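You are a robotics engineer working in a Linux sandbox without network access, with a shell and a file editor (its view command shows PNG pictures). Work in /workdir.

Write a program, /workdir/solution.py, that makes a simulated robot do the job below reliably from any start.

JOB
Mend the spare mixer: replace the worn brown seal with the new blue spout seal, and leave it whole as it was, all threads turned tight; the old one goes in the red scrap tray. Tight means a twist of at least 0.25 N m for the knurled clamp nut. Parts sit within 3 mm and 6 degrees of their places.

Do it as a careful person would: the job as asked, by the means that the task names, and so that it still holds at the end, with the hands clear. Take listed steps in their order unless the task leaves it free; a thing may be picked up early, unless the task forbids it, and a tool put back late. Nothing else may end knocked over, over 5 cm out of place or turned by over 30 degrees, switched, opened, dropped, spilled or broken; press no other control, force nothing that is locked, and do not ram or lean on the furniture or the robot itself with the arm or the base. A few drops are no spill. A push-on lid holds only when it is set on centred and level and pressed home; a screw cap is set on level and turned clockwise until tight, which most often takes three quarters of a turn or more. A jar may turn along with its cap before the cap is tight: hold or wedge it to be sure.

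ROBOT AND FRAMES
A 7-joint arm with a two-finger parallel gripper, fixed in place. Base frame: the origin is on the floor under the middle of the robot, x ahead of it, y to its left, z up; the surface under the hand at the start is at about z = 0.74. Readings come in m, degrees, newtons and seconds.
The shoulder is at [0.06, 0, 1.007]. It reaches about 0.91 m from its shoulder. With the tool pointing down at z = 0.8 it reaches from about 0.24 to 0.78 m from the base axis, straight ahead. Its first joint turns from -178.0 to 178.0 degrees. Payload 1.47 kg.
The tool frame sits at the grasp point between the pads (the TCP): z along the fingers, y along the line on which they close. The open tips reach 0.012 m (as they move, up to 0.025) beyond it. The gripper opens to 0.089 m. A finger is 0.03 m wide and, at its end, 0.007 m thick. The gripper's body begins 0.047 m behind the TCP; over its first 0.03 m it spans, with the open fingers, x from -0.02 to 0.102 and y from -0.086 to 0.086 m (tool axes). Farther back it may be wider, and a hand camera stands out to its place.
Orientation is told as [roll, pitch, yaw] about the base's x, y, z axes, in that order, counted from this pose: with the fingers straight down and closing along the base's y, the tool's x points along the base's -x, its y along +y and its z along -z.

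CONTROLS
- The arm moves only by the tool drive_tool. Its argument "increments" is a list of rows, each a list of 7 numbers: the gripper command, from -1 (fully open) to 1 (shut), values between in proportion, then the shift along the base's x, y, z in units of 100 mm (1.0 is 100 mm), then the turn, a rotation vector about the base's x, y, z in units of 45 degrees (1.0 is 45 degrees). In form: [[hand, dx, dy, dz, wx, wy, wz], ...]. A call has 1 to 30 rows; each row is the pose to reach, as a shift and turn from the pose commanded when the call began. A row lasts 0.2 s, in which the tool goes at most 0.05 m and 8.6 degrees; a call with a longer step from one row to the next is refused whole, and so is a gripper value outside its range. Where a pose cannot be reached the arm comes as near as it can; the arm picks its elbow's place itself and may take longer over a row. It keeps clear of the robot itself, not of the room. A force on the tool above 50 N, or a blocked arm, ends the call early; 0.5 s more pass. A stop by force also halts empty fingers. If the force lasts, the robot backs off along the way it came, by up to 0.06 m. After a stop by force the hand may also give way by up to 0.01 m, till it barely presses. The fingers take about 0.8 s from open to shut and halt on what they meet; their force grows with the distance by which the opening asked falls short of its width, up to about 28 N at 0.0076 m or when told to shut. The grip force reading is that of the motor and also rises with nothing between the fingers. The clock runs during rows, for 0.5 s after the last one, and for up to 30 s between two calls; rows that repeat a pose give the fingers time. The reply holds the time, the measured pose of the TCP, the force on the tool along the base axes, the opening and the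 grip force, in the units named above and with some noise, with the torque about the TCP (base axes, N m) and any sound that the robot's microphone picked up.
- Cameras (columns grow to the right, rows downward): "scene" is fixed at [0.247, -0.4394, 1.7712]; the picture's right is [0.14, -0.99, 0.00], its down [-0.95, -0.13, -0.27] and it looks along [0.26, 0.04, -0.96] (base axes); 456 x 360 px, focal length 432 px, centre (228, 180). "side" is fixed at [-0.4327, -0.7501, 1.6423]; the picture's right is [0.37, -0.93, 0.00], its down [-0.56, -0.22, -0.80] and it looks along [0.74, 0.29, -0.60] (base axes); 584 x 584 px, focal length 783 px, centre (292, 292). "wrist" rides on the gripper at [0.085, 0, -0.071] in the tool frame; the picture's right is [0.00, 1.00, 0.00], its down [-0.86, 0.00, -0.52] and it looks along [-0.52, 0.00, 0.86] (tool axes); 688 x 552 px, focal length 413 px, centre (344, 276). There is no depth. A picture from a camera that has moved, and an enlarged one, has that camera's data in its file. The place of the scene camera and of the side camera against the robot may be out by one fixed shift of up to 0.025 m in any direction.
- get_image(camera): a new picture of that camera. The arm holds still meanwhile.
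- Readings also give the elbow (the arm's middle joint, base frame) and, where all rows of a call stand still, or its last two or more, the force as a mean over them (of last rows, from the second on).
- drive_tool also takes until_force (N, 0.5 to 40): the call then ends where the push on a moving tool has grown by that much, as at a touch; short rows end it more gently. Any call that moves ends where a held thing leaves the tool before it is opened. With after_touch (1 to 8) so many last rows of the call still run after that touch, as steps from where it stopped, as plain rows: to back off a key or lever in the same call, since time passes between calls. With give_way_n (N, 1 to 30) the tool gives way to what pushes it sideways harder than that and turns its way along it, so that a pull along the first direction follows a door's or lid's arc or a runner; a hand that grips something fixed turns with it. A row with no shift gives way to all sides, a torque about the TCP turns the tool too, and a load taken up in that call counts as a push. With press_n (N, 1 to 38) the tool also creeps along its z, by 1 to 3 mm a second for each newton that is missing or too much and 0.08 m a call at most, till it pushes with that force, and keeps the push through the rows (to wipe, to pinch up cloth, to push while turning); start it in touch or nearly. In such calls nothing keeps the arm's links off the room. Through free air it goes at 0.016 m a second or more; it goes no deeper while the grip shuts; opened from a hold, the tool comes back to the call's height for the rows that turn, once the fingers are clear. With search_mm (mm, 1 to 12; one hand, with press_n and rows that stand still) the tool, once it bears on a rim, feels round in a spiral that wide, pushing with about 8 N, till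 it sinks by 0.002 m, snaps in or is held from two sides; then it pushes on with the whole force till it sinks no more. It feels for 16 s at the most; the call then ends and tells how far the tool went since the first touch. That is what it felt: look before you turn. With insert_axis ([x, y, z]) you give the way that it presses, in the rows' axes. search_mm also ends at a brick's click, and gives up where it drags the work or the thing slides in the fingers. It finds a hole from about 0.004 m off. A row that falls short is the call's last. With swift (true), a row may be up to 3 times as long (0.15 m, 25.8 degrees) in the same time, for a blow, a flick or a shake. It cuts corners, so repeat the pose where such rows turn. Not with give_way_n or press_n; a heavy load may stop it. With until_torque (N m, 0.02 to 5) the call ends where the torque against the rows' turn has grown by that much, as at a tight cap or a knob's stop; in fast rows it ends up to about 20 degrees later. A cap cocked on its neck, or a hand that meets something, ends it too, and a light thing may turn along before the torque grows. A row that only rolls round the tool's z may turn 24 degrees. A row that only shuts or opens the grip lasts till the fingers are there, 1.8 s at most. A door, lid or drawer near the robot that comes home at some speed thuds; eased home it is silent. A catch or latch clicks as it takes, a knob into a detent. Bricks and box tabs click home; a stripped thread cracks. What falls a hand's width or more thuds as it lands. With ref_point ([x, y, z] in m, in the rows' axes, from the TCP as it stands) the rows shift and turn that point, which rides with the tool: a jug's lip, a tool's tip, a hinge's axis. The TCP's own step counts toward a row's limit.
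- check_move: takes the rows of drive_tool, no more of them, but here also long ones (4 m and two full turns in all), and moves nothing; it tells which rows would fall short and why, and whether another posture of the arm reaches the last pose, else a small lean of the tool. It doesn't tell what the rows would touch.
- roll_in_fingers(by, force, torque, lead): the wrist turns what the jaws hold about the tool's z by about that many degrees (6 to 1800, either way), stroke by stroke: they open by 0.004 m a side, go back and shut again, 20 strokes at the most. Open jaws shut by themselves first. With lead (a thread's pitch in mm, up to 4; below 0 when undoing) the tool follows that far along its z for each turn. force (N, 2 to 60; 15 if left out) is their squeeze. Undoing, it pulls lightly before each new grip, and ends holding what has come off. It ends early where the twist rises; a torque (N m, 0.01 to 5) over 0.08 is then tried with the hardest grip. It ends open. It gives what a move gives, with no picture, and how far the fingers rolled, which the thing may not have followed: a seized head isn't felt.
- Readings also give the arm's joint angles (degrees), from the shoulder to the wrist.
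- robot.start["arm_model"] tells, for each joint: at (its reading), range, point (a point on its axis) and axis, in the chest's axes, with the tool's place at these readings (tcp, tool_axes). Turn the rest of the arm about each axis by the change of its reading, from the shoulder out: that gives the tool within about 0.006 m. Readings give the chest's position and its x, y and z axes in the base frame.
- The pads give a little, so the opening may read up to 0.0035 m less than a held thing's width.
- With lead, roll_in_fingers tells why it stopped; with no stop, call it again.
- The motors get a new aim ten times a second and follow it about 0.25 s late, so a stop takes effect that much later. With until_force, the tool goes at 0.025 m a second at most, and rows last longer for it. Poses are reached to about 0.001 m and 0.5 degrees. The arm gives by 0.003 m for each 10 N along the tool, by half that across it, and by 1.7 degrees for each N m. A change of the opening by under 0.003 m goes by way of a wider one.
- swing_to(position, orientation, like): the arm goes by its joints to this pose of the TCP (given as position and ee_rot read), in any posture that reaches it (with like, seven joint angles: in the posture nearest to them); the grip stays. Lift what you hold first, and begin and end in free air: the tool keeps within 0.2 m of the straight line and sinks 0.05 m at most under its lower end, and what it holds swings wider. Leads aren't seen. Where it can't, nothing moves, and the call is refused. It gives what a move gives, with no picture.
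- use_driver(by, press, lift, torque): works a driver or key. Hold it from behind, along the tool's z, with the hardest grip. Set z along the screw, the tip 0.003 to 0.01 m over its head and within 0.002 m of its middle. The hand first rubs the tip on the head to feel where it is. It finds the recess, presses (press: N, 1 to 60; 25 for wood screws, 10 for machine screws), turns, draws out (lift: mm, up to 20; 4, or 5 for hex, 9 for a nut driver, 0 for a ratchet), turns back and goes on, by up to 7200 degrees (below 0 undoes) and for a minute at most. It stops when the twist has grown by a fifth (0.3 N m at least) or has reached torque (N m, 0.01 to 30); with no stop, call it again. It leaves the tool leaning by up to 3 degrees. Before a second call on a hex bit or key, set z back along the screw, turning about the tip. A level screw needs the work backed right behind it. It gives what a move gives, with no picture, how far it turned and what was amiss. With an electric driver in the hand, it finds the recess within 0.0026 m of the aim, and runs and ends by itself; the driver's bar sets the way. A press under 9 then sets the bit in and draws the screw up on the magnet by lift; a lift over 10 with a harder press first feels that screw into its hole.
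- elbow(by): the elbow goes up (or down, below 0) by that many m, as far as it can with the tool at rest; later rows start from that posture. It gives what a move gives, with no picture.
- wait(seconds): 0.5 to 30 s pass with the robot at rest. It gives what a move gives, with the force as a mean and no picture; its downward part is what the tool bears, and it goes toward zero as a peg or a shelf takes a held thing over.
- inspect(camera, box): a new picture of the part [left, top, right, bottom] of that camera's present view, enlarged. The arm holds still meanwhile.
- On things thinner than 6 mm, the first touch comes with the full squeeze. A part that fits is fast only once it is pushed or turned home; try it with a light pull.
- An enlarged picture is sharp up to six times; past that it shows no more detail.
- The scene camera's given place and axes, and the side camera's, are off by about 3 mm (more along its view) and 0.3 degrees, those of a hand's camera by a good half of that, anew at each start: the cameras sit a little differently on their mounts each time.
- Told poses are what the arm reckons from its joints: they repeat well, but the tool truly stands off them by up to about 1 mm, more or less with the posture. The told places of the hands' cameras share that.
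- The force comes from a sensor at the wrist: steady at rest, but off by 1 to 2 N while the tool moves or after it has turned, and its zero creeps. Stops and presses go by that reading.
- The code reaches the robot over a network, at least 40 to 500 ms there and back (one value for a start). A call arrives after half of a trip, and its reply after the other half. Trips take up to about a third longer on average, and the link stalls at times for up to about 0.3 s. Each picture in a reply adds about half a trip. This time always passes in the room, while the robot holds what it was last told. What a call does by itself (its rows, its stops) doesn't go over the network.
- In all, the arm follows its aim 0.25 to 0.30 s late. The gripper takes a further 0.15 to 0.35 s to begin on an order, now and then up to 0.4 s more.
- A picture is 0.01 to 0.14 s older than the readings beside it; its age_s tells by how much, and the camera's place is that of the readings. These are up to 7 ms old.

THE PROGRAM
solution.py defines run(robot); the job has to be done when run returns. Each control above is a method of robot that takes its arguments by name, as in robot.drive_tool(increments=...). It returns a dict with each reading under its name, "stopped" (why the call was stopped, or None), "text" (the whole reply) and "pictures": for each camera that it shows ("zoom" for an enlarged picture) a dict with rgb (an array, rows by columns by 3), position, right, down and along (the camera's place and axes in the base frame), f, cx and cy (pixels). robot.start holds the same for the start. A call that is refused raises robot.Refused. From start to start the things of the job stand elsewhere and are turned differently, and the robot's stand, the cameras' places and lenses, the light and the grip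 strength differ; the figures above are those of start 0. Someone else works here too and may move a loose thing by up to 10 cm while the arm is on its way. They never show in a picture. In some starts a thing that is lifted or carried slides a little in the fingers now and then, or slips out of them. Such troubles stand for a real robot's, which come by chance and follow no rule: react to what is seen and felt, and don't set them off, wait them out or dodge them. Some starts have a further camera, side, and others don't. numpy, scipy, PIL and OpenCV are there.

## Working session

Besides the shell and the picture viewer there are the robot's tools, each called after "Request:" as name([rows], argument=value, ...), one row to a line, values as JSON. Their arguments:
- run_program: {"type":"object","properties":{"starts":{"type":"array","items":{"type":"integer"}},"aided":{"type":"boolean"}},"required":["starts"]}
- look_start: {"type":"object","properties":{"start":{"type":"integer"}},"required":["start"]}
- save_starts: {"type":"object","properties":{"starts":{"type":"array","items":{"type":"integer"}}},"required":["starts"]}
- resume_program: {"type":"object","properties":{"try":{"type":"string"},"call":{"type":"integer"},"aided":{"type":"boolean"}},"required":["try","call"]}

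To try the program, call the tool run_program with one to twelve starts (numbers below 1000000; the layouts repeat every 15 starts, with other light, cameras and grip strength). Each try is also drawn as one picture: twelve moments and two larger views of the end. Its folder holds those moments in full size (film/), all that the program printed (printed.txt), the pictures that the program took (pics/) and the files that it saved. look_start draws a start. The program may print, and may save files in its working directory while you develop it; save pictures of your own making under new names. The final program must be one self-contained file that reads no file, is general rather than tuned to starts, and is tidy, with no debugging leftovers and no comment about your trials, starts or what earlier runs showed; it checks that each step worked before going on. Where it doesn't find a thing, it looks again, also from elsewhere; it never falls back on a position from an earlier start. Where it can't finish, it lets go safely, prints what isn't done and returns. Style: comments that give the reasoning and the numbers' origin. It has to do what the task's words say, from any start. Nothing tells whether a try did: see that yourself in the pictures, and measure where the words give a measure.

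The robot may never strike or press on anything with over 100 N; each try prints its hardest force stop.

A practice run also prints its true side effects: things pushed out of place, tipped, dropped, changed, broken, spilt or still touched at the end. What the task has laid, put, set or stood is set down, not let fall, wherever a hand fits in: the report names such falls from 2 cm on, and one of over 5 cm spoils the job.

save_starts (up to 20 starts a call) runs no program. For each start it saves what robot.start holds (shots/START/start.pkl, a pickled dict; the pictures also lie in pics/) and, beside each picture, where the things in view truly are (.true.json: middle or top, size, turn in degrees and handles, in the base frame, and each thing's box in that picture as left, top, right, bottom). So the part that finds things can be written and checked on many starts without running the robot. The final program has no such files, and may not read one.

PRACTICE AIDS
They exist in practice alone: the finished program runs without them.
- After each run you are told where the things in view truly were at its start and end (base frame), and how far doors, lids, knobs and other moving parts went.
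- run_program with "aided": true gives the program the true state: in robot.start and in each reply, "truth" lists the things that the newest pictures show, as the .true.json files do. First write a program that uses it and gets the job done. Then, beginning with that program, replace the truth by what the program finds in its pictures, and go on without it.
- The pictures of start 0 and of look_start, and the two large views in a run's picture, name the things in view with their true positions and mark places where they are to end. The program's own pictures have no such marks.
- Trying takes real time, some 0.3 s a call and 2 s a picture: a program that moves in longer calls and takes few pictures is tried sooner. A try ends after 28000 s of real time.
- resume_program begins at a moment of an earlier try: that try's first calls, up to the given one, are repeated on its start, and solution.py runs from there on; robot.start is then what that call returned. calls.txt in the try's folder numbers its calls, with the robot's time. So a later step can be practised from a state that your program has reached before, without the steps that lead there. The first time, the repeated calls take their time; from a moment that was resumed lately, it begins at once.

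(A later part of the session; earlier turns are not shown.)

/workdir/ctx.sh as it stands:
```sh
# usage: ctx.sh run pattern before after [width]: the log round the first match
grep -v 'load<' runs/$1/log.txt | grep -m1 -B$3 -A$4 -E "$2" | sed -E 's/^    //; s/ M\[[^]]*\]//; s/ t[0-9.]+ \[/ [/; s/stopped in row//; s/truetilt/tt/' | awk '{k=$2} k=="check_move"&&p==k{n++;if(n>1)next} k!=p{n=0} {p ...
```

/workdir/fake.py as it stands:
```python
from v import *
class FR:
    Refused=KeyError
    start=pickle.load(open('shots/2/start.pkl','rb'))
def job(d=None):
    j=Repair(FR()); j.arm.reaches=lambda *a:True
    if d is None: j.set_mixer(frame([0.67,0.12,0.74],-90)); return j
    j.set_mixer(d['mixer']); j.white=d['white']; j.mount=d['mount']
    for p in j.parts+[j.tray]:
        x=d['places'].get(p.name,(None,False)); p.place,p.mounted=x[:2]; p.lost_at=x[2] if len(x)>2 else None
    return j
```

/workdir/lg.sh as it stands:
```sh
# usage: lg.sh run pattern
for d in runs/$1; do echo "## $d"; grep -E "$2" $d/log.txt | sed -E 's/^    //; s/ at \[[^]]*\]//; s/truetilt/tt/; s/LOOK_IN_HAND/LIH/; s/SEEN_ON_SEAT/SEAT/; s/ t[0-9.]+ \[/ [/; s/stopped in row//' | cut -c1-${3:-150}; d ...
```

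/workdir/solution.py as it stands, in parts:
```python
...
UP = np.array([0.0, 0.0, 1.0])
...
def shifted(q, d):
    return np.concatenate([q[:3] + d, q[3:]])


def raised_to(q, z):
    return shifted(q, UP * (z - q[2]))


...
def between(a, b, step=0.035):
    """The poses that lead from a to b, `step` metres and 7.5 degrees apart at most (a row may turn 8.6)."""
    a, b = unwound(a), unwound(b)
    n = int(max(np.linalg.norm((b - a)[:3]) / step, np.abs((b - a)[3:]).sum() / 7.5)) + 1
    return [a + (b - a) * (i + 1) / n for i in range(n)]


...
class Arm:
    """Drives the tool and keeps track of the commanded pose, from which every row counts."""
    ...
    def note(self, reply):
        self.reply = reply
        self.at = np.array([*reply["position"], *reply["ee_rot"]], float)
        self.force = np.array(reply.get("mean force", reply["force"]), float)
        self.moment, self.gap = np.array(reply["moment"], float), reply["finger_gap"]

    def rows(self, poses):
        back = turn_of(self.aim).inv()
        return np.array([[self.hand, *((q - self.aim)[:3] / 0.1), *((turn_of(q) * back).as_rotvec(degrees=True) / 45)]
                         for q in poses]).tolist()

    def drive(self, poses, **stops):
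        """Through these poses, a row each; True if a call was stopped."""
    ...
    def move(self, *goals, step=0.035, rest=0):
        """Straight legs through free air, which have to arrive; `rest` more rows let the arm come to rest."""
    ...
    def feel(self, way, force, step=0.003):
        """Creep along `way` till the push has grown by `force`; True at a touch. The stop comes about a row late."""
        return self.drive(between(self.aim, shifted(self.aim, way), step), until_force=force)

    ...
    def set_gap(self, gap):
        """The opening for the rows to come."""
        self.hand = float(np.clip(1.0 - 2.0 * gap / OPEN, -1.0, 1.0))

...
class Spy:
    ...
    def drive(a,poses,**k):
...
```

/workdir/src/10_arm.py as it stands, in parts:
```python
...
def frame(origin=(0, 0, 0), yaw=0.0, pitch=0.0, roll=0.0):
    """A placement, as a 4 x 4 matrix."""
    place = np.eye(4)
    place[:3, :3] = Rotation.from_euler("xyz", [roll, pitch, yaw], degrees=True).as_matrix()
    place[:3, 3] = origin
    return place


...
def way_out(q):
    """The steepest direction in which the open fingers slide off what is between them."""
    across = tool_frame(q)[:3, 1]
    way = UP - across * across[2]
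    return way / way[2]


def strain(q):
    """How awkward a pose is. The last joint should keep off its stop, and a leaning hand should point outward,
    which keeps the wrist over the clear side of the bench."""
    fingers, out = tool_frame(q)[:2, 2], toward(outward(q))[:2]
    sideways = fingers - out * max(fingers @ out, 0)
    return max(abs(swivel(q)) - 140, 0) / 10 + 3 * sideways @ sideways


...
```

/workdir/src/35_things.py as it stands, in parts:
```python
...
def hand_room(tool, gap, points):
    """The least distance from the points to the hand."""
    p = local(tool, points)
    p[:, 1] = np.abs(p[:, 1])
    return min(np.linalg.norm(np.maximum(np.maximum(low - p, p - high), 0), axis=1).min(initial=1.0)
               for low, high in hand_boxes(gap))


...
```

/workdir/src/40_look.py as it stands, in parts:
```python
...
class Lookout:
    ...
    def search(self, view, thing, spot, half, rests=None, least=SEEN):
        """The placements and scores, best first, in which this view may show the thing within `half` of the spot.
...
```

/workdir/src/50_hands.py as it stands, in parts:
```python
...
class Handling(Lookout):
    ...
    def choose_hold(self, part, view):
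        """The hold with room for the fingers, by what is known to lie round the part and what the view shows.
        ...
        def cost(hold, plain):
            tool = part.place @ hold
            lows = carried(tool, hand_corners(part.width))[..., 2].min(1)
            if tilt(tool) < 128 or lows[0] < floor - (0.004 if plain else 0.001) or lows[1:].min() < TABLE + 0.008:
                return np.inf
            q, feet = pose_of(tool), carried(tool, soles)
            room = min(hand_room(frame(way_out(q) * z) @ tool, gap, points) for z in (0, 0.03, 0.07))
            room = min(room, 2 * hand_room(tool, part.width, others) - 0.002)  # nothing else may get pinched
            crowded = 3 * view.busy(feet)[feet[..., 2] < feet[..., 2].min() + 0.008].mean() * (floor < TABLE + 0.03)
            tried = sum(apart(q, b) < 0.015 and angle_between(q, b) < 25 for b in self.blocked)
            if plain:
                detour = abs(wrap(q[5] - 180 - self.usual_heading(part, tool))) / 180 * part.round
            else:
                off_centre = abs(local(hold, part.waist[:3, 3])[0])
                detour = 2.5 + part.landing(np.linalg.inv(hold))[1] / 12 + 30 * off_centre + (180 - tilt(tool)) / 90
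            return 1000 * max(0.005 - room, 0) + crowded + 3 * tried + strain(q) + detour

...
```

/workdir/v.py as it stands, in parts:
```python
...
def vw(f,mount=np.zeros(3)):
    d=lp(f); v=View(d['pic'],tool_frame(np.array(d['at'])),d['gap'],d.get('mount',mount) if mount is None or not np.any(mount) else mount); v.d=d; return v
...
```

```bash
cd /workdir; grep -c DROP runs/026*/log.txt | tr '\n' ' '; for r in 0 8; do sh lg.sh 026_start$r '(DROP|CHOOSE_HOLD|SET_DOWN|PRINT|SEARCH|ASLANT) spout' | tail -12; done; sh lg.sh 026_start6 '(DROP|CHOOSE_HOLD|SET_DOWN|PRINT|ASLANT) handle' 130 | awk '{k=$1} k=="LOOK_ASLANT"&&p==k{next} {p=k;print}'
```

```text
runs/026_start0/log.txt:6 runs/026_start10/log.txt:4 runs/026_start13/log.txt:1 runs/026_start2/log.txt:4 runs/026_start3/log.txt:4 runs/026_start4/log.txt:9 runs/026_start6/log.txt:1 runs/026_start7/log.txt:5 runs/026_start8/log.txt:4 runs/026_start9/log.txt:4 CHOOSE_HOLD spout plain False tool [-2.0 6.7 44.8] miss 0 sc 0.00
SET_DOWN spout tool [-0.2 5.6 45.2] uv [21.0 -5.3] miss 0 sc 0.00
SEARCH spout tilt 10.0 yaw -44.9 ERR [-0.4 0.9 -0.2] tt 10 yaw -45.0 all 10:0.67 14:0.56 16:0.49 86:0.40 93:0.37 sc 0.72
SEARCH spout tilt 9.6 yaw -45.3 ERR [-0.6 0.0 -0.2] tt 10 yaw -45.0 all 10:0.71 8:0.50 176:0.47 90:0.41 90:0.40 sc 0.71
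LOOK_ASLANT spout tilt 9.0 yaw -45.3 ERR [-1.3 -0.1 1.6] tt 10 yaw -45.0 best 0.69 sc 0.68
CHOOSE_HOLD spout plain False tool [1.9 6.9 45.2] miss 0 sc 0.00
SET_DOWN spout tool [-0.3 5.7 45.0] uv [21.0 -5.2] miss 0 sc 0.00
SEARCH spout tilt 10.1 yaw -44.2 ERR [0.1 1.3 -0.8] tt 10 yaw -45.0 all 10:0.72 13:0.61 16:0.54 15:0.50 172:0.44 sc 0.73
SEARCH spout tilt 9.8 yaw -44.8 ERR [-0.6 1.0 -0.7] tt 10 yaw -45.0 all 10:0.67 9:0.46 87:0.43 91:0.39 91:0.38 sc 0.68
LOOK_ASLANT spout tilt 9.1 yaw -44.7 ERR [-1.1 0.8 1.1] tt 10 yaw -45.0 best 0.66 sc 0.65
CHOOSE_HOLD spout plain False tool [-1.9 6.8 44.7] miss 0 sc 0.00
SET_DOWN spout tool [0.0 5.9 45.2] uv [21.0 -5.2] miss 0 sc 0.00
CHOOSE_HOLD spout plain False tool [1.5 6.2 44.8] miss 0 sc 0.00
SET_DOWN spout tool [0.2 5.7 44.8] uv [21.4 -4.9] miss 0 sc 0.00
SEARCH spout tilt 10.4 yaw -44.5 ERR [0.3 0.9 0.5] tt 10 yaw -45.0 all 10:0.72 14:0.61 16:0.56 86:0.42 87:0.40 sc 0.83
SEARCH spout tilt 9.7 yaw -45.2 ERR [0.6 -0.9 -0.6] tt 10 yaw -45.0 all 10:0.68 8:0.47 87:0.43 90:0.38 sc 0.68
LOOK_ASLANT spout tilt 9.6 yaw -45.0 ERR [-0.4 -0.6 0.6] tt 10 yaw -45.0 best 0.66 sc 0.65
CHOOSE_HOLD spout plain False tool [-2.2 6.3 44.4] miss 0 sc 0.00
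PRINT spout: it is not in the fingers
SEARCH spout tilt 10.1 yaw -45.3 ERR [0.1 0.9 0.7] tt 10 yaw -45.0 all 10:0.68 14:0.59 16:0.55 81:0.40 92:0.38 sc 0.84
SEARCH spout tilt 9.6 yaw -45.9 ERR [0.1 -0.6 -0.1] tt 10 yaw -45.0 all 10:0.70 177:0.47 88:0.42 88:0.40 18:0.39 sc 0.70
LOOK_ASLANT spout tilt 9.4 yaw -45.8 ERR [-0.9 -0.2 0.4] tt 10 yaw -45.0 best 0.67 sc 0.65
CHOOSE_HOLD spout plain False tool [-0.4 6.3 44.1] miss 0 sc 0.00
SET_DOWN spout tool [-0.3 5.8 44.8] uv [21.4 -4.9] miss 0 sc 0.00
## runs/026_start6
DROP handle [ 0.091 -0.162  0.158] [-12. -28.]
PRINT handle: dropped on purpose
LOOK_ASLANT handle tilt 1.3 yaw -9.7 ERR [0.1 -0.6 1.2] tt 0 yaw -10.0 best 0.65 sc 0.67
CHOOSE_HOLD handle plain False tool [-0.1 1.3 80.3] miss 0 sc 0.00
PRINT handle: it slipped out of the fingers
LOOK_ASLANT handle tilt 0.8 yaw -31.5 ERR [0.3 -1.0 1.5] tt 0 yaw -32.0 best 0.60 sc 0.64
CHOOSE_HOLD handle plain False tool [0.5 0.7 88.5] miss 0 sc 0.00
SET_DOWN handle tool [0.4 -1.1 119.5] uv [26.2 -4.0] miss 0 sc 0.67
CHOOSE_HOLD handle plain False tool [0.0 -0.0 74.0] miss 0 sc 0.00
SET_DOWN handle tool [-0.3 -0.4 76.3] uv [26.2 -4.1] miss 0 sc 0.59
CHOOSE_HOLD handle plain False tool [0.0 -0.0 75.9] miss 0 sc 0.00
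SET_DOWN handle tool [-0.2 0.0 76.3] uv [26.2 -4.1] miss 0 sc 0.59
CHOOSE_HOLD handle plain False tool [0.0 -0.0 76.0] miss 0 sc 0.00
PRINT handle: the fingers met something on the way down
CHOOSE_HOLD handle plain False tool [0.0 -0.0 81.5] miss 0 sc 0.00
SET_DOWN handle tool [-0.2 -0.4 76.2] uv [26.2 -4.1] miss 0 sc 0.59
CHOOSE_HOLD handle plain False tool [0.0 -0.0 106.0] miss 0 sc 0.00
SET_DOWN handle tool [-0.2 -1.9 104.4] uv [26.3 -4.1] miss 0 sc 0.65
CHOOSE_HOLD handle plain False tool [-0.0 -0.0 119.4] miss 0 sc 0.00
SET_DOWN handle tool [0.1 -1.8 119.3] uv [26.2 -4.1] miss 0 sc 0.65
CHOOSE_HOLD handle plain False tool [-0.0 -0.0 118.9] miss 0 sc 0.00
SET_DOWN handle tool [0.2 -1.5 119.4] uv [26.2 -4.1] miss 0 sc 0.65
CHOOSE_HOLD handle plain False tool [0.0 -0.0 118.8] miss 0 sc 0.00
PRINT handle: it is not in the fingers
LOOK_ASLANT handle tilt 1.3 yaw 4.1 ERR [-0.2 -0.0 1.2] tt 0 yaw 4.0 best 0.62 sc 0.70
CHOOSE_HOLD handle plain False tool [0.5 1.3 109.1] miss 0 sc 0.00
SET_DOWN handle tool [0.3 -0.3 103.8] uv [26.1 -4.0] miss 0 sc 0.64
CHOOSE_HOLD handle plain False tool [0.0 -0.0 104.2] miss 0 sc 0.00
SET_DOWN handle tool [0.1 -2.3 104.2] uv [26.2 -4.0] miss 0 sc 0.63
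CHOOSE_HOLD handle plain False tool [0.0 -0.0 118.9] miss 0 sc 0.00
SET_DOWN handle tool [-0.1 -2.1 119.5] uv [26.2 -3.9] miss 0 sc 0.64
```

```bash
cd /workdir && grep -B4 'CHOOSE_HOLD spout' runs/026_start0/log.txt | head -5 | cut -c1-250; cat > t_ch.py <<'E'
import sys
from fake import *
src=open('src/50_hands.py').read().replace("            return 1000 * max(","            if plain: print(np.round([room,crowded,tried,strain(q),detour],4),np.round(q[3:]),[round(hand_room(frame(way_out(q) * z) @ tool, gap, points),4) for z in (0, 0.03, 0.07)])\n            return 1000 * max(")
exec(src); exec(open('src/60_job.py').read())
for f,n in zip(sys.argv[1::2],sys.argv[2::2]):
    v=vw(sorted(glob.glob(f))[-1],None); j=job(v.d); p=getattr(j,n); p.lost_at=None
    t=[t for k,t in v.d['T'].items() if p.name in k and 'seal' not in k][0]
    p.place=j.search(v,p,np.array(t['centre']),0.03)[0][0]; print(j.choose_hold(p,v)[1])
E
python3 t_ch.py 'runs/026_start0/p*_find-spout.pkl' spout 'runs/026_start6/p*_find-handle.pkl' handle
```

```text
362 go<go_to_look<look_down t959.5 [0.3163,-0.5115,0.8652] [0.0,30.8,116.5] F[0.25,-0.02,0.15] M[0.0,0.06,-0.01] g0.0889/0.1 J[15,14,130,-22,4,18] 
363 get_image find-spout
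    SEARCH spout at [0.3798, -0.497, 0.7456] tilt 10.0 yaw -45.4 ERR [-0.1 -0.3 0.5] truetilt 10 yaw -45.0 all 10:0.61 sc 0.67
364 check_move 'every row is in reach'
    CHOOSE_HOLD spout plain True tool [0.0 10.0 -135.4] miss 0 sc 0.00
True
False
```

```bash
cd /workdir && sed -i "s/^exec(src); exec(open('src\/60_job.py').read())/exec(src); exec(open('src\/60_job.py').read()); import fake; fake.Repair=Repair/" t_ch.py && python3 t_ch.py 'runs/026_start0/p*_find-spout.pkl' spout 'runs/026_start8/p*_find-spout.pkl' spout 'runs/026_start6/p*_find-handle.pkl' handle;  grep -B2 'CHOOSE_HOLD spout' runs/026_start0/log.txt | tail -3 | cut -c1-250; sh lg.sh 026_start13 'DROP|ASLANT|PRINT|CHOOSE' | head -22
```

```text
[0.0095 0.     0.     0.0905 0.    ] [  -0.   10. -135.] [np.float64(0.0095), np.float64(0.0104), np.float64(0.044)]
True
[0.0095 0.     0.     0.0903 0.    ] [   0.   10. -136.] [np.float64(0.0095), np.float64(0.0104), np.float64(0.044)]
True
[-0.002  0.     0.     0.     0.   ] [  0.  -0. -91.] [np.float64(0.0), np.float64(0.0), np.float64(0.0184)]
False
641 check_move 'would fall short: row 7, 8, 9, 10 (row 7: joint 7 at its end (1 is at the shoulder); short by 0.001 m and 39.0 degrees; another posture of the arm reaches the last pose)'
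642 check_move 'every row is in reach'
    CHOOSE_HOLD spout plain False tool [-1.9 6.8 44.7] miss 0 sc 0.00
## runs/026_start13
DROP dome cover [-0.007 -0.062  0.174] [0 0]
PRINT dome cover: dropped on purpose
LOOK_ASLANT dome cover None true ([0.429, 0.133, 0.012], 180) best 0.00 sc 0.23
LOOK_ASLANT dome cover None true ([0.429, 0.133, 0.012], 180) best 0.00 sc 0.34
LOOK_ASLANT dome cover None true ([0.429, 0.133, 0.012], 180) best 0.00 sc 0.19
LOOK_ASLANT dome cover None true ([0.429, 0.133, 0.012], 180) best 0.00 sc 0.13
LOOK_ASLANT dome cover None true ([0.429, 0.133, 0.012], 180) best 0.00 sc 0.14
PRINT dome cover: the dome cover was not found
LOOK_ASLANT dome cover None true ([0.429, 0.133, 0.012], 180) best 0.00 sc 0.21
LOOK_ASLANT dome cover None true ([0.429, 0.133, 0.012], 180) best 0.00 sc 0.17
LOOK_ASLANT dome cover None true ([0.429, 0.133, 0.012], 180) best 0.00 sc 0.13
PRINT dome cover: the dome cover was not found
LOOK_ASLANT dome cover tilt 101.9 yaw 92.2 ERR [169.5 239.5 751.0] tt 180 yaw -168.0 best 0.44 sc 0.43
LOOK_ASLANT dome cover None true ([0.429, 0.133, 0.012], 180) best 0.00 sc 0.20
LOOK_ASLANT dome cover None true ([0.429, 0.133, 0.012], 180) best 0.00 sc 0.15
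LOOK_ASLANT dome cover None true ([0.429, 0.133, 0.012], 180) best 0.00 sc 0.33
LOOK_ASLANT dome cover None true ([0.429, 0.133, 0.012], 180) best 0.00 sc 0.13
LOOK_ASLANT dome cover None true ([0.429, 0.133, 0.012], 180) best 0.00 sc 0.35
CHOOSE_HOLD dome cover plain False tool [18.5 -26.2 -11.7] miss 20 sc 0.00
PRINT dome cover: the fingers met something on the way down
LOOK_ASLANT dome cover None true ([0.429, 0.133, 0.012], 180) best 0.00 sc 0.21
```

```bash
cd /workdir && sh ctx.sh 026_start2 'is caught' 9 1 170; echo; sh ctx.sh 026_start2 'spout: a pose' 5 0 260; echo; sh ctx.sh 026_start2 'spout: it is not' 7 0 170; echo; sh ctx.sh 026_start4 'cover: it is not' 8 0 170; echo;  sh ctx.sh 026_start8 'spout: it is not' 6 0 170; sh lg.sh 026_start9 '(DROP|CHOOSE_HOLD|SET_DOWN|PRINT|ASLANT|HAND|LOWER) handle|STEM' | tail -16
```

```text
201 inspect sightpost
SIGHT_POST  None [0.6704 0.1211] H 90.1 mount [-0.5 -0.4 1.4] sc 0.79
===== brown seal scrap
202 go<reach_for<pick [0.6649,0.1197,0.9423] [0.1,45.0,-168.7] F[-0.1,-0.21,0.23] g0.0655/0.0 J[12,-1,129,8,-6,-7] 
203 feel<reach_for<pick [0.665,0.12,0.8533] [0.1,45.0,-168.8] F[-0.1,0.1,-0.1] g0.0655/0.2 J[25,4,130,6,-20,-6] 
204 feel<reach_for<pick [0.6648,0.1201,0.8359] [0.1,45.0,-168.7] F[-0.2,-0.1,0.2] g0.0655/0.1 J[28,5,129,6,-22,-6] 
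205 reach_for<pick [0.6647,0.12,0.8359] [0.1,45.0,-168.7] F[-0.14,-0.14,0.07] g0.0655/0.1 J[28,5,129,6,-22,-6] 
206 grip<close_on<pick [0.6648,0.12,0.8359] [0.1,45.0,-168.8] F[-0.11,-0.05,0.22] g0.0487/27.9 J[28,4,129,6,-22,-6] 
207 lift<pick [0.6648,0.12,0.8362] [0.2,44.6,-168.8] F[0.0,-1.8,0.1] g0.0487/27.8 J[28,4,129,6,-21,-6] [' 5: touch']
PRINT brown seal: it is caught on something
208 recover [0.6646,0.1201,0.8367] [0.3,44.6,-168.8] F[-0.98,-0.04,-0.1] g0.0487/27.5 J[28,4,129,7,-21,-6] 

443 grip<let_go<set_down [0.4346,0.1354,0.784] [-50.0,0.0,114.8] F[-0.07,-0.02,-1.04] g0.0336/0.5 J[33,-24,167,-14,-70,100] 
444 let_go<set_down<park [0.3911,0.1141,0.8234] [-50.0,0.1,114.8] F[0.1,-0.2,-0.5] g0.0336/0.1 J[18,-28,179,-18,-67,95] 
SET_DOWN spout tool [-50.0 0.1 114.8] uv [0.7 -27.9] miss 85 sc 0.00
445 go<go_to_look<seek_nearby [0.3904,0.1137,0.8515] [-25.3,0.0,115.4] F[0.0,0.1,0.2] g0.0888/0.1 J[52,-105,155,-92,-61,174] ['out of reach,approached as far as the arm can: row 5 (row 5: joint 7 at its end (1 is at the shoulder); short by 0.002 m and 3.0 degr
  ! find scores []
PRINT spout: a pose was out of reach

469 check_move 'would fall short: row 7, 8, 9, 10 (row 7: joint 7 at its end (1 is at the shoulder); short by 0.001 m and 57.0 degrees; another posture of the arm reaches
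470 check_move 'every row is in reach'
CHOOSE_HOLD spout plain False tool [-28.9 11.0 -52.7] miss 15 sc 0.00
471 go<reach_for<pick [0.4725,0.1788,0.8444] [-28.8,10.7,-52.7] F[0.5,0.75,-0.2] g0.0367/0.1 J[30,-13,97,7,84,-112] 
472 feel<reach_for<pick [0.4491,0.1565,0.7827] [-28.8,10.8,-52.7] F[0.0,0.0,0.1] g0.0367/0.0 J[30,-12,108,7,73,-114] 
473 reach_for<pick [0.4501,0.1569,0.786] [-28.8,10.7,-52.7] F[0.0,-0.2,-0.1] g0.0367/0.1 J[30,-12,107,7,74,-114] 
474 grip<close_on<pick [0.4523,0.1578,0.7908] [-28.5,10.5,-52.7] F[0.06,-0.02,1.1] g0.0091/5.6 J[30,-12,107,7,74,-114] 
PRINT spout: it is not in the fingers

754 inspect lookaslant-dome
LOOK_ASLANT dome cover at [0.1782, 0.6797, 0.7689] tilt 85.8 yaw 20.9 ERR [-20.0 212.9 2.8] tt 90 yaw 122.0 best 0.40 sc 0.40
755 check_move 'every row is in reach'
CHOOSE_HOLD dome cover plain False tool [3.4 40.8 -98.1] miss 10 sc 0.00
756 go<reach_for<pick [0.1708,0.6566,0.8381] [3.2,40.7,-98.2] F[1.22,-1.05,1.04] g0.071/0.0 J[33,-11,114,-31,-8,31] 
757 feel<reach_for<pick [0.1739,0.6562,0.7735] [3.1,40.7,-98.3] F[0.2,-0.1,0.4] g0.071/0.1 J[43,-16,112,-28,-17,31] [' 23: touch']
758 reach_for<pick [0.1737,0.6562,0.7756] [3.2,40.7,-98.2] F[0.2,0.0,-0.7] g0.071/0.1 J[43,-16,112,-28,-16,31] 
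759 grip<close_on<pick [0.1745,0.6557,0.7759] [3.2,40.6,-98.4] F[1.55,-0.82,0.16] g0.0601/28.2 J[43,-17,112,-27,-16,31] 
PRINT dome cover: it is not in the fingers

CHOOSE_HOLD spout plain False tool [-2.2 6.3 44.4] miss 0 sc 0.00
591 go<reach_for<pick [0.441,-0.3624,0.8376] [-2.3,6.3,44.2] F[0.35,0.29,-0.18] g0.0364/0.0 J[19,-4,116,-8,44,100] 
592 feel<reach_for<pick [0.4426,-0.3636,0.7778] [-2.2,6.3,44.2] F[0.3,-0.1,0.0] g0.0364/0.0 J[26,-5,117,-8,36,100] 
593 reach_for<pick [0.4424,-0.3635,0.7813] [-2.2,6.3,44.2] F[0.0,0.0,0.0] g0.0364/0.0 J[26,-5,117,-8,36,100] 
594 grip<close_on<pick [0.4425,-0.3636,0.7814] [-2.3,6.3,44.2] F[0.21,-0.21,0.12] g0.0208/23.4 J[26,-5,117,-8,36,100] 
595 lift<pick [0.4425,-0.3641,0.8012] [-2.3,6.3,44.2] F[0.1,0.0,0.1] g0.0116/0.0 J[23,-5,116,-7,39,100] 
PRINT spout: it is not in the fingers
SIGHT_STEM  [0.7 0.3 0.0] yaw -44.7 true -45.0 sc 0.53
CHOOSE_HOLD handle plain True tool [0.0 -0.0 -134.8] miss 0 sc 0.00
LIH handle d [-0.5 0.1 -0.7] tip [0.2 -0.1] tilt 0.2 yaw -45.0 ERR [1.3 0.0 0.9] tt 0 yaw -45.0 sc 0.67
LOWER handle False sc 0.00
LIH handle d [-0.5 0.5 -0.0] tip [0.4 -0.1] tilt 0.4 yaw -44.9 ERR [1.4 -0.2 -0.0] tt 0 yaw -45.0 sc 0.68
LOWER handle False sc 0.00
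LIH handle d [-0.5 0.2 -1.1] tip [0.6 -0.2] tilt 0.2 yaw -44.9 ERR [1.1 0.4 0.9] tt 0 yaw -45.0 sc 0.68
LOWER handle False sc 0.00
PRINT handle: it does not go down to its seat
LIH handle d [-0.5 0.1 -0.7] tip [0.9 -0.1] tilt 0.4 yaw -44.9 ERR [1.2 0.6 0.1] tt 0 yaw -45.0 sc 0.74
SET_DOWN handle tool [-0.1 -1.0 -134.9] uv [-1.4 -22.3] miss 0 sc 0.74
CHOOSE_HOLD handle plain True tool [0.0 0.0 -135.0] miss 0 sc 0.00
LIH handle d [-0.6 0.3 -0.6] tip [-0.1 0.3] tilt 0.2 yaw -45.5 ERR [0.4 0.2 0.4] tt 0 yaw -46.0 sc 0.69
LOWER handle False sc 0.00
LIH handle d [-0.4 0.4 -0.2] tip [0.2 0.3] tilt 0.2 yaw -44.7 ERR [1.2 -0.0 0.6] tt 0 yaw -45.0 sc 0.68
LOWER handle True sc 0.00
```

```bash
cd /workdir && sh ctx.sh 026_start2 'is caught' 0 14 170 | tail -13; awk '/===== handle put_on/{f=1} f' runs/026_start9/log.txt | grep -E 'feel<lower|LOWER|load<' | awk '{k=$2} k~/load/{l=$0;next} {if(l)print l; l=""; print}' | sed -E 's/^[0-9]+ //; s/<lower<put_on t[0-9.]+//; s/ g0[^ ]* J[^ ]*//; s/stopped in row//' | sed -n '1,22p;44,70p'
```

```text
209 lift<recover [0.6646,0.1202,0.9498] [-0.3,45.2,-169.0] F[-0.2,0.1,0.2] g0.0487/25.8 J[11,-1,129,7,-5,-6] 
210 check_move 'every row is in reach'
211 go<set_down<park [0.514,0.299,0.8415] [-0.1,45.1,-150.2] F[-0.01,0.17,0.29] g0.0487/26.3 J[19,1,144,11,-29,-5] 
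212 inspect lookinhand-brown
LOOK_IN_HAND brown seal d [1.6 -0.6 -0.4] tip [3.4 0.1] tilt 3.5 yaw -60.1 ERR [0.1 1.7 0.7] tt 3 yaw 19.0 sc 0.84
213 check_move 'every row is in reach'
214 go<set_down<park [0.514,0.2987,0.8381] [0.1,41.9,-150.1] F[-0.08,-0.19,0.13] g0.0487/26.8 J[18,0,143,13,-23,-6] 
215 feel<set_down<park [0.5141,0.2988,0.7681] [0.0,41.9,-150.1] F[-0.3,0.0,0.6] g0.0487/26.3 J[32,2,140,9,-34,-4] [' 26: touch']
216 grip<let_go<set_down [0.5142,0.2988,0.7681] [0.0,41.9,-150.1] F[0.11,0.17,0.08] g0.0617/0.1 J[32,2,140,9,-34,-4] 
217 let_go<set_down<park [0.5142,0.2993,0.8082] [0.0,41.9,-150.1] F[0.1,-0.2,0.0] g0.0617/0.1 J[24,2,142,11,-28,-5] 
SET_DOWN brown seal tool [0.0 41.9 -150.1] uv [-17.8 -15.6] miss 0 sc 0.84
218 go<go_to_look<look_down [0.4871,0.282,0.865] [-0.1,31.0,-146.5] F[-0.29,-0.03,-0.14] g0.0888/0.1 J[6,-9,144,12,0,-10] 
219 get_image find-brown
load [0.6294,-0.2482,0.9464] [0.1,-0.1,-134.9] F[0.17,0.06,-1.05] M[-0.01,0.02,0.0] 
feel [0.6296,-0.2484,0.9369] [0.0,-0.1,-134.9] F[-0.2,0.1,-1.1] M[0.0,-0.04,0.0] 
feel [0.6303,-0.2475,0.9333] [0.0,-0.1,-134.9] F[0.2,0.0,0.4] M[0.07,-0.03,0.0] [' 10: touch']
load [0.6302,-0.2475,0.9332] [0.1,0.1,-134.9] F[1.52,1.79,2.04] M[0.08,-0.13,0.0] 
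feel [0.6308,-0.2477,0.9331] [0.0,-0.1,-134.9] F[-0.5,0.7,-0.1] M[0.0,0.01,0.0] [' 7: touch']
load [0.6307,-0.2476,0.933] [0.0,-0.1,-134.9] F[-0.43,0.19,-0.08] M[0.05,-0.03,0.0] 
feel [0.6314,-0.2472,0.9336] [0.0,-0.1,-134.9] F[-0.4,0.4,-0.2] M[0.03,0.03,0.0] [' 7: touch']
load [0.6313,-0.2471,0.9335] [0.0,-0.1,-134.9] F[-0.42,0.29,-0.23] M[0.02,0.01,0.0] 
feel [0.6322,-0.2479,0.9346] [0.0,-0.1,-134.9] F[-0.1,0.4,0.1] M[0.0,0.04,-0.01] [' 6: touch']
load [0.6322,-0.2479,0.9345] [0.0,-0.1,-134.9] F[-0.32,0.46,-0.2] M[0.03,0.03,-0.01] 
    LOWER handle False sc 0.00
load [0.63,-0.2479,0.9472] [0.1,-0.1,-134.9] F[-0.03,-0.12,-0.91] M[0.03,0.0,0.01] 
feel [0.6298,-0.2476,0.9378] [0.0,-0.1,-134.9] F[0.1,0.3,-0.8] M[-0.06,0.02,0.0] 
feel [0.6302,-0.2474,0.933] [0.1,-0.1,-134.9] F[0.1,0.4,0.2] M[0.02,-0.06,0.0] [' 11: touch']
load [0.6303,-0.2472,0.9329] [0.1,-0.4,-134.8] F[1.78,2.14,1.93] M[0.02,-0.05,0.0] 
feel [0.6304,-0.2476,0.9334] [0.1,-0.5,-134.9] F[0.5,0.7,0.8] M[-0.01,-0.03,-0.01] [' 8: touch']
load [0.6304,-0.2475,0.9333] [0.1,-0.4,-134.8] F[1.82,1.8,1.99] M[0.06,-0.04,-0.01] 
feel [0.6306,-0.2479,0.9335] [0.1,-0.5,-134.9] F[1.0,0.6,0.3] M[0.02,0.01,0.0] [' 8: touch']
load [0.6304,-0.2479,0.9335] [0.1,-0.4,-134.8] F[1.87,1.8,1.71] M[0.08,-0.03,0.0] 
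feel [0.6305,-0.2479,0.9335] [0.0,-0.5,-134.9] F[0.5,0.4,0.5] M[0.02,0.01,0.0] [' 8: touch']
load [0.6302,-0.2482,0.9338] [0.1,-0.4,-134.9] F[1.65,1.92,0.69] M[0.09,-0.01,0.0] 
    LOWER handle False sc 0.00
    LOWER handle False sc 0.00
load [0.6297,-0.248,0.9479] [0.4,0.0,-134.2] F[0.04,0.18,-0.95] M[0.01,-0.01,0.0] 
feel [0.6298,-0.248,0.9381] [0.3,0.0,-134.2] F[0.1,0.0,-0.9] M[0.0,0.01,0.0] 
feel [0.63,-0.2476,0.9331] [0.3,0.0,-134.2] F[0.4,0.5,0.5] M[0.03,-0.04,-0.01] [' 11: touch']
load [0.6301,-0.2474,0.9329] [0.4,-0.2,-134.2] F[1.75,1.77,1.89] M[0.03,-0.08,0.0] 
feel [0.6304,-0.2471,0.933] [0.4,-0.3,-134.2] F[0.0,0.1,-0.1] M[0.05,0.01,0.0] [' 8: touch']
load [0.6304,-0.2473,0.9316] [0.4,-0.3,-134.2] F[0.17,0.31,-1.28] M[0.0,0.02,0.0] 
feel [0.6303,-0.2471,0.9306] [0.4,-0.3,-134.2] F[0.3,-0.1,-0.8] M[0.02,0.03,0.0] 
feel [0.6305,-0.2467,0.9212] [0.4,-0.3,-134.2] F[0.3,0.2,0.7] M[0.03,0.04,0.0] ['heard: snap',' 11: touch']
    LOWER handle True sc 0.00
```

```bash
cd /workdir && grep -E '^[0-9]+ put_on|=====.*put_on|feel<lower' runs/023_start5/log.txt | cut -c1-90 | tail -18; cat > src/t1.py <<'E'
def run(robot):
    a=Arm(robot); a.set_gap(a.gap-0.009); top=a.aim.copy(); dome=a.gap>0.05
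    z0,z1=(0.912,0.893) if dome else (0.938,0.921)
    for off in [(1.5,0),(0,1.5),(-2,0),(0,-2.5),(2,2)]:
        q=shifted(top,np.array([*off,0])/1000); a.move(q,rest=1); a.feel(UP*(z0-q[2]),3.0)
        t=a.feel(UP*-0.008,2.5,0.0007); s='%s touch %s z %.4f'%(off,t,a.at[2])
        if t:
            a.note(robot.drive_tool(increments=a.rows([a.aim]*3),press_n=8,search_mm=4)); a.aim=a.at.copy()
            known=('time','position','ee_rot','force','moment','finger_gap','finger_force','joint angles','elbow','joints allow','chest','mean force','stops so far')
            s+=' -> %s %s F%s %s'%(np.round((a.at-top)[:2]*1000,1),np.round(a.at[2:],4),a.force,[l for l in a.reply['text'].split('\n') if not l.startswith(known)])
        print(s)
        a.drive(between(a.aim,raised_to(a.aim,top[2]),0.005),until_force=25)
E
cat src/[0-9]*.py src/t1.py > solution.py
```

```text
194 feel<lower<put_on t497.1 [0.5593,-0.4586,0.8939] [0.0,0.2,-135.4] F[-0.1,0.1,-0.2] M[-
195 feel<lower<put_on t500.0 [0.5594,-0.4589,0.8815] [0.0,0.2,-135.4] F[-0.3,0.3,1.0] M[0.
    ===== clamp nut put_on
210 put_on t535.3 [0.5583,-0.46,0.9461] [0.0,-0.1,-135.1] F[0.2,0.3,-0.9] M[-0.04,0.02,0.0
215 feel<lower<put_on t543.4 [0.5579,-0.4599,0.9033] [0.0,-0.1,-135.1] F[0.4,0.1,-1.2] M[0
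216 feel<lower<put_on t546.4 [0.5583,-0.4597,0.8956] [0.0,-0.1,-135.1] F[0.1,-0.4,-1.3] M[
217 feel<lower<put_on t548.3 [0.5584,-0.4598,0.8945] [0.0,-0.1,-135.1] F[0.3,-0.1,-0.4] M[
    ===== dome cover put_on
278 put_on t731.5 [0.5592,-0.459,0.9441] [0.0,0.7,-134.9] F[0.0,-0.2,0.1] M[0.03,-0.01,0.0
283 feel<lower<put_on t738.7 [0.5589,-0.4587,0.9123] [0.0,0.7,-134.9] F[-0.1,-0.2,-0.1] M[
284 feel<lower<put_on t741.8 [0.5589,-0.459,0.9054] [-0.1,0.7,-134.9] F[-0.4,0.0,-0.4] M[-
285 feel<lower<put_on t745.3 [0.5587,-0.4595,0.8919] [0.0,0.6,-134.9] F[0.6,-0.3,-0.2] M[-
    ===== handle put_on
300 put_on t779.8 [0.5579,-0.4596,0.9442] [-0.2,0.1,-134.9] F[-0.1,0.1,-1.2] M[-0.01,-0.03
305 feel<lower<put_on t785.6 [0.5584,-0.4604,0.9359] [-0.2,0.1,-134.9] F[-0.3,0.3,-1.4] M[
306 feel<lower<put_on t788.5 [0.5588,-0.4591,0.9317] [-0.2,0.1,-134.9] F[0.5,0.6,0.4] M[0.
313 feel<lower<put_on t797.7 [0.5585,-0.4588,0.9293] [-0.2,0.1,-134.9] F[0.1,0.3,-1.0] M[-
314 feel<lower<put_on t801.0 [0.5592,-0.4589,0.9198] [0.0,0.1,-134.9] F[-0.1,0.1,0.5] M[-0
```

Request:
resume_program(try="023_start5", call=278)

```text
start 5: the program ran to its end; ended at 810 s after 25 calls; force stops 0; side effects: mixer dome is still touched; picture: runs/027_start5/film.png
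truly, at the start (base frame, m): blue spout seal middle [0.641, -0.25, 0.759], turned -163.0 degrees; swivel spout middle [0.509, -0.509, 0.847], turned -45.0 degrees; slide ring middle [0.558, -0.46, 0.86], turned -45.0 degrees; knurled clamp nut middle [0.559, -0.46, 0.874], turned -45.0 degrees; dome cover middle [0.559, -0.46, 0.88], turned -45.0 degrees; mixer handle middle [0.535, -0.483, 0.911], turned -45.0 degrees; worn brown seal middle [0.558, -0.46, 0.813], turned -45.0 degrees; mixer scrap top [0.455, -0.605, 0.744], turned 169.0 degrees
truly, at the end (base frame, m): blue spout seal middle [0.558, -0.46, 0.813], turned -177.0 degrees; swivel spout middle [0.509, -0.509, 0.847], turned -45.0 degrees; slide ring middle [0.559, -0.46, 0.86], turned -41.0 degrees; knurled clamp nut middle [0.559, -0.46, 0.874], turned 87.0 degrees; dome cover middle [0.56, -0.457, 0.933], turned -45.0 degrees; mixer handle middle [0.388, -0.314, 0.757], turned -45.0 degrees; worn brown seal middle [0.459, -0.61, 0.747], turned -58.0 degrees; mixer scrap top [0.456, -0.606, 0.744], turned 169.0 degrees; red scrap tray middle [0.456, -0.606, 0.751], turned 169.0 degrees; mixer parts board middle [0.711, -0.314, 0.762], turned -163.0 degrees; mixer leaflet middle [0.898, -0.636, 0.873], turned -134.0 degrees
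(1.5, 0) touch True z 0.9086 -> [-1.  -0.6] [   0.8917    0.        1.4    -135.    ] F[-1.96  1.26  5.57] ['the tool went since the first touch: [-0.0017, -0.0004, -0.0161]', 'heard: snap', 'stopped in row 3: it sank and bears again, or is held from two sides; the commanded pose is now the measured one']
(0, 1.5) touch True z 0.9078 -> [-0.2  0.2] [   0.9009    0.3       0.7    -135.1   ] F[-1.48 -0.24  4.46] ['the tool went since the first touch: [-0.0005, -0.0004, -0.0052]', 'stopped in row 3: it sank and bears again, or is held from two sides; the commanded pose is now the measured one']
(-2, 0) touch True z 0.9089 -> [-0.9  0.2] [   0.8987    1.4       1.2    -135.    ] F[0.78 0.65 6.25] ['the tool went since the first touch: [-0.0006, 0.0001, -0.0017]', 'stopped in row 3: it sank and bears again, or is held from two sides; the commanded pose is now the measured one']
(0, -2.5) touch True z 0.9129 -> [-0.6 -0.8] [   0.8931   -1.        0.3    -135.7   ] F[-0.78  1.19  4.76] ['the tool went since the first touch: [-0.0006, 0.0015, -0.0181]', 'stopped in row 3: it sank and bears again, or is held from two sides; the commanded pose is now the measured one']
(2, 2) touch True z 0.9074 -> [-0.5  1.7] [   0.9059    1.6       0.8    -135.2   ] F[-1.3  -1.91  7.09] ['the tool went since the first touch: [-0.0024, -0.0008, -0.0013]', 'stopped in row 3: it sank and bears again, or is held from two sides; the commanded pose is now the measured one']
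```

Request:
resume_program(try="023_start5", call=300)

```text
start 5: the program ran to its end; ended at 838 s after 25 calls; force stops 0; side effects: mixer handle is still touched; picture: runs/028_start5/film.png
truly, at the start (base frame, m): blue spout seal middle [0.641, -0.25, 0.759], turned -163.0 degrees; swivel spout middle [0.509, -0.509, 0.847], turned -45.0 degrees; slide ring middle [0.558, -0.46, 0.86], turned -45.0 degrees; knurled clamp nut middle [0.559, -0.46, 0.874], turned -45.0 degrees; dome cover middle [0.559, -0.46, 0.88], turned -45.0 degrees; mixer handle middle [0.535, -0.483, 0.911], turned -45.0 degrees; worn brown seal middle [0.558, -0.46, 0.813], turned -45.0 degrees; mixer scrap top [0.455, -0.605, 0.744], turned 169.0 degrees
truly, at the end (base frame, m): blue spout seal middle [0.558, -0.46, 0.813], turned -177.0 degrees; swivel spout middle [0.509, -0.509, 0.847], turned -45.0 degrees; slide ring middle [0.559, -0.46, 0.86], turned -41.0 degrees; mixer cartridge middle [0.558, -0.46, 0.876], turned -45.0 degrees; knurled clamp nut middle [0.559, -0.46, 0.874], turned 87.0 degrees; dome cover middle [0.559, -0.46, 0.88], turned -45.0 degrees; mixer handle middle [0.535, -0.483, 0.935], turned -45.0 degrees; worn brown seal middle [0.459, -0.61, 0.747], turned -58.0 degrees; mixer scrap top [0.456, -0.606, 0.744], turned 169.0 degrees; red scrap tray middle [0.456, -0.606, 0.751], turned 169.0 degrees; mixer parts board middle [0.711, -0.314, 0.762], turned -163.0 degrees; mixer leaflet middle [0.898, -0.636, 0.873], turned -134.0 degrees
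(1.5, 0) touch True z 0.9322 -> [1.  0.6] [ 9.197e-01 -1.000e-01 -1.000e-01 -1.349e+02] F[-1.31  1.16  3.11] ['the tool went since the first touch: [-0.0007, 0.0004, -0.0123]', 'heard: snap', 'stopped in row 3: it sank and bears again, or is held from two sides; the commanded pose is now the measured one']
(0, 1.5) touch True z 0.9321 -> [1.1 0.8] [   0.9198    0.        0.     -134.9   ] F[ 1.84 -1.64  2.17] ['the tool went since the first touch: [0.0001, -0.0005, -0.0008]', 'heard: snap', 'stopped in row 3: it sank and bears again, or is held from two sides; the commanded pose is now the measured one']
(-2, 0) touch True z 0.9328 -> [1.1 0.7] [ 9.197e-01 -1.000e-01  3.000e-01 -1.348e+02] F[1.63 1.64 3.2 ] ['the tool went since the first touch: [0.001, -0.0001, -0.0122]', 'heard: snap', 'stopped in row 3: it sank and bears again, or is held from two sides; the commanded pose is now the measured one']
(0, -2.5) touch True z 0.9340 -> [1.1 0.9] [   0.9198    0.        0.2    -134.9   ] F[-0.77  0.55  4.73] ['the tool went since the first touch: [0.0006, 0.0033, -0.0141]', 'heard: snap', 'stopped in row 3: it sank and bears again, or is held from two sides; the commanded pose is now the measured one']
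(2, 2) touch True z 0.9313 -> [1.  0.7] [   0.9196    0.        0.     -135.    ] F[-2.98 -1.19  2.12] ['the tool went since the first touch: [-0.0004, 0.0, -0.001]', 'heard: snap', 'stopped in row 3: it sank and bears again, or is held from two sides; the commanded pose is now the measured one']
```

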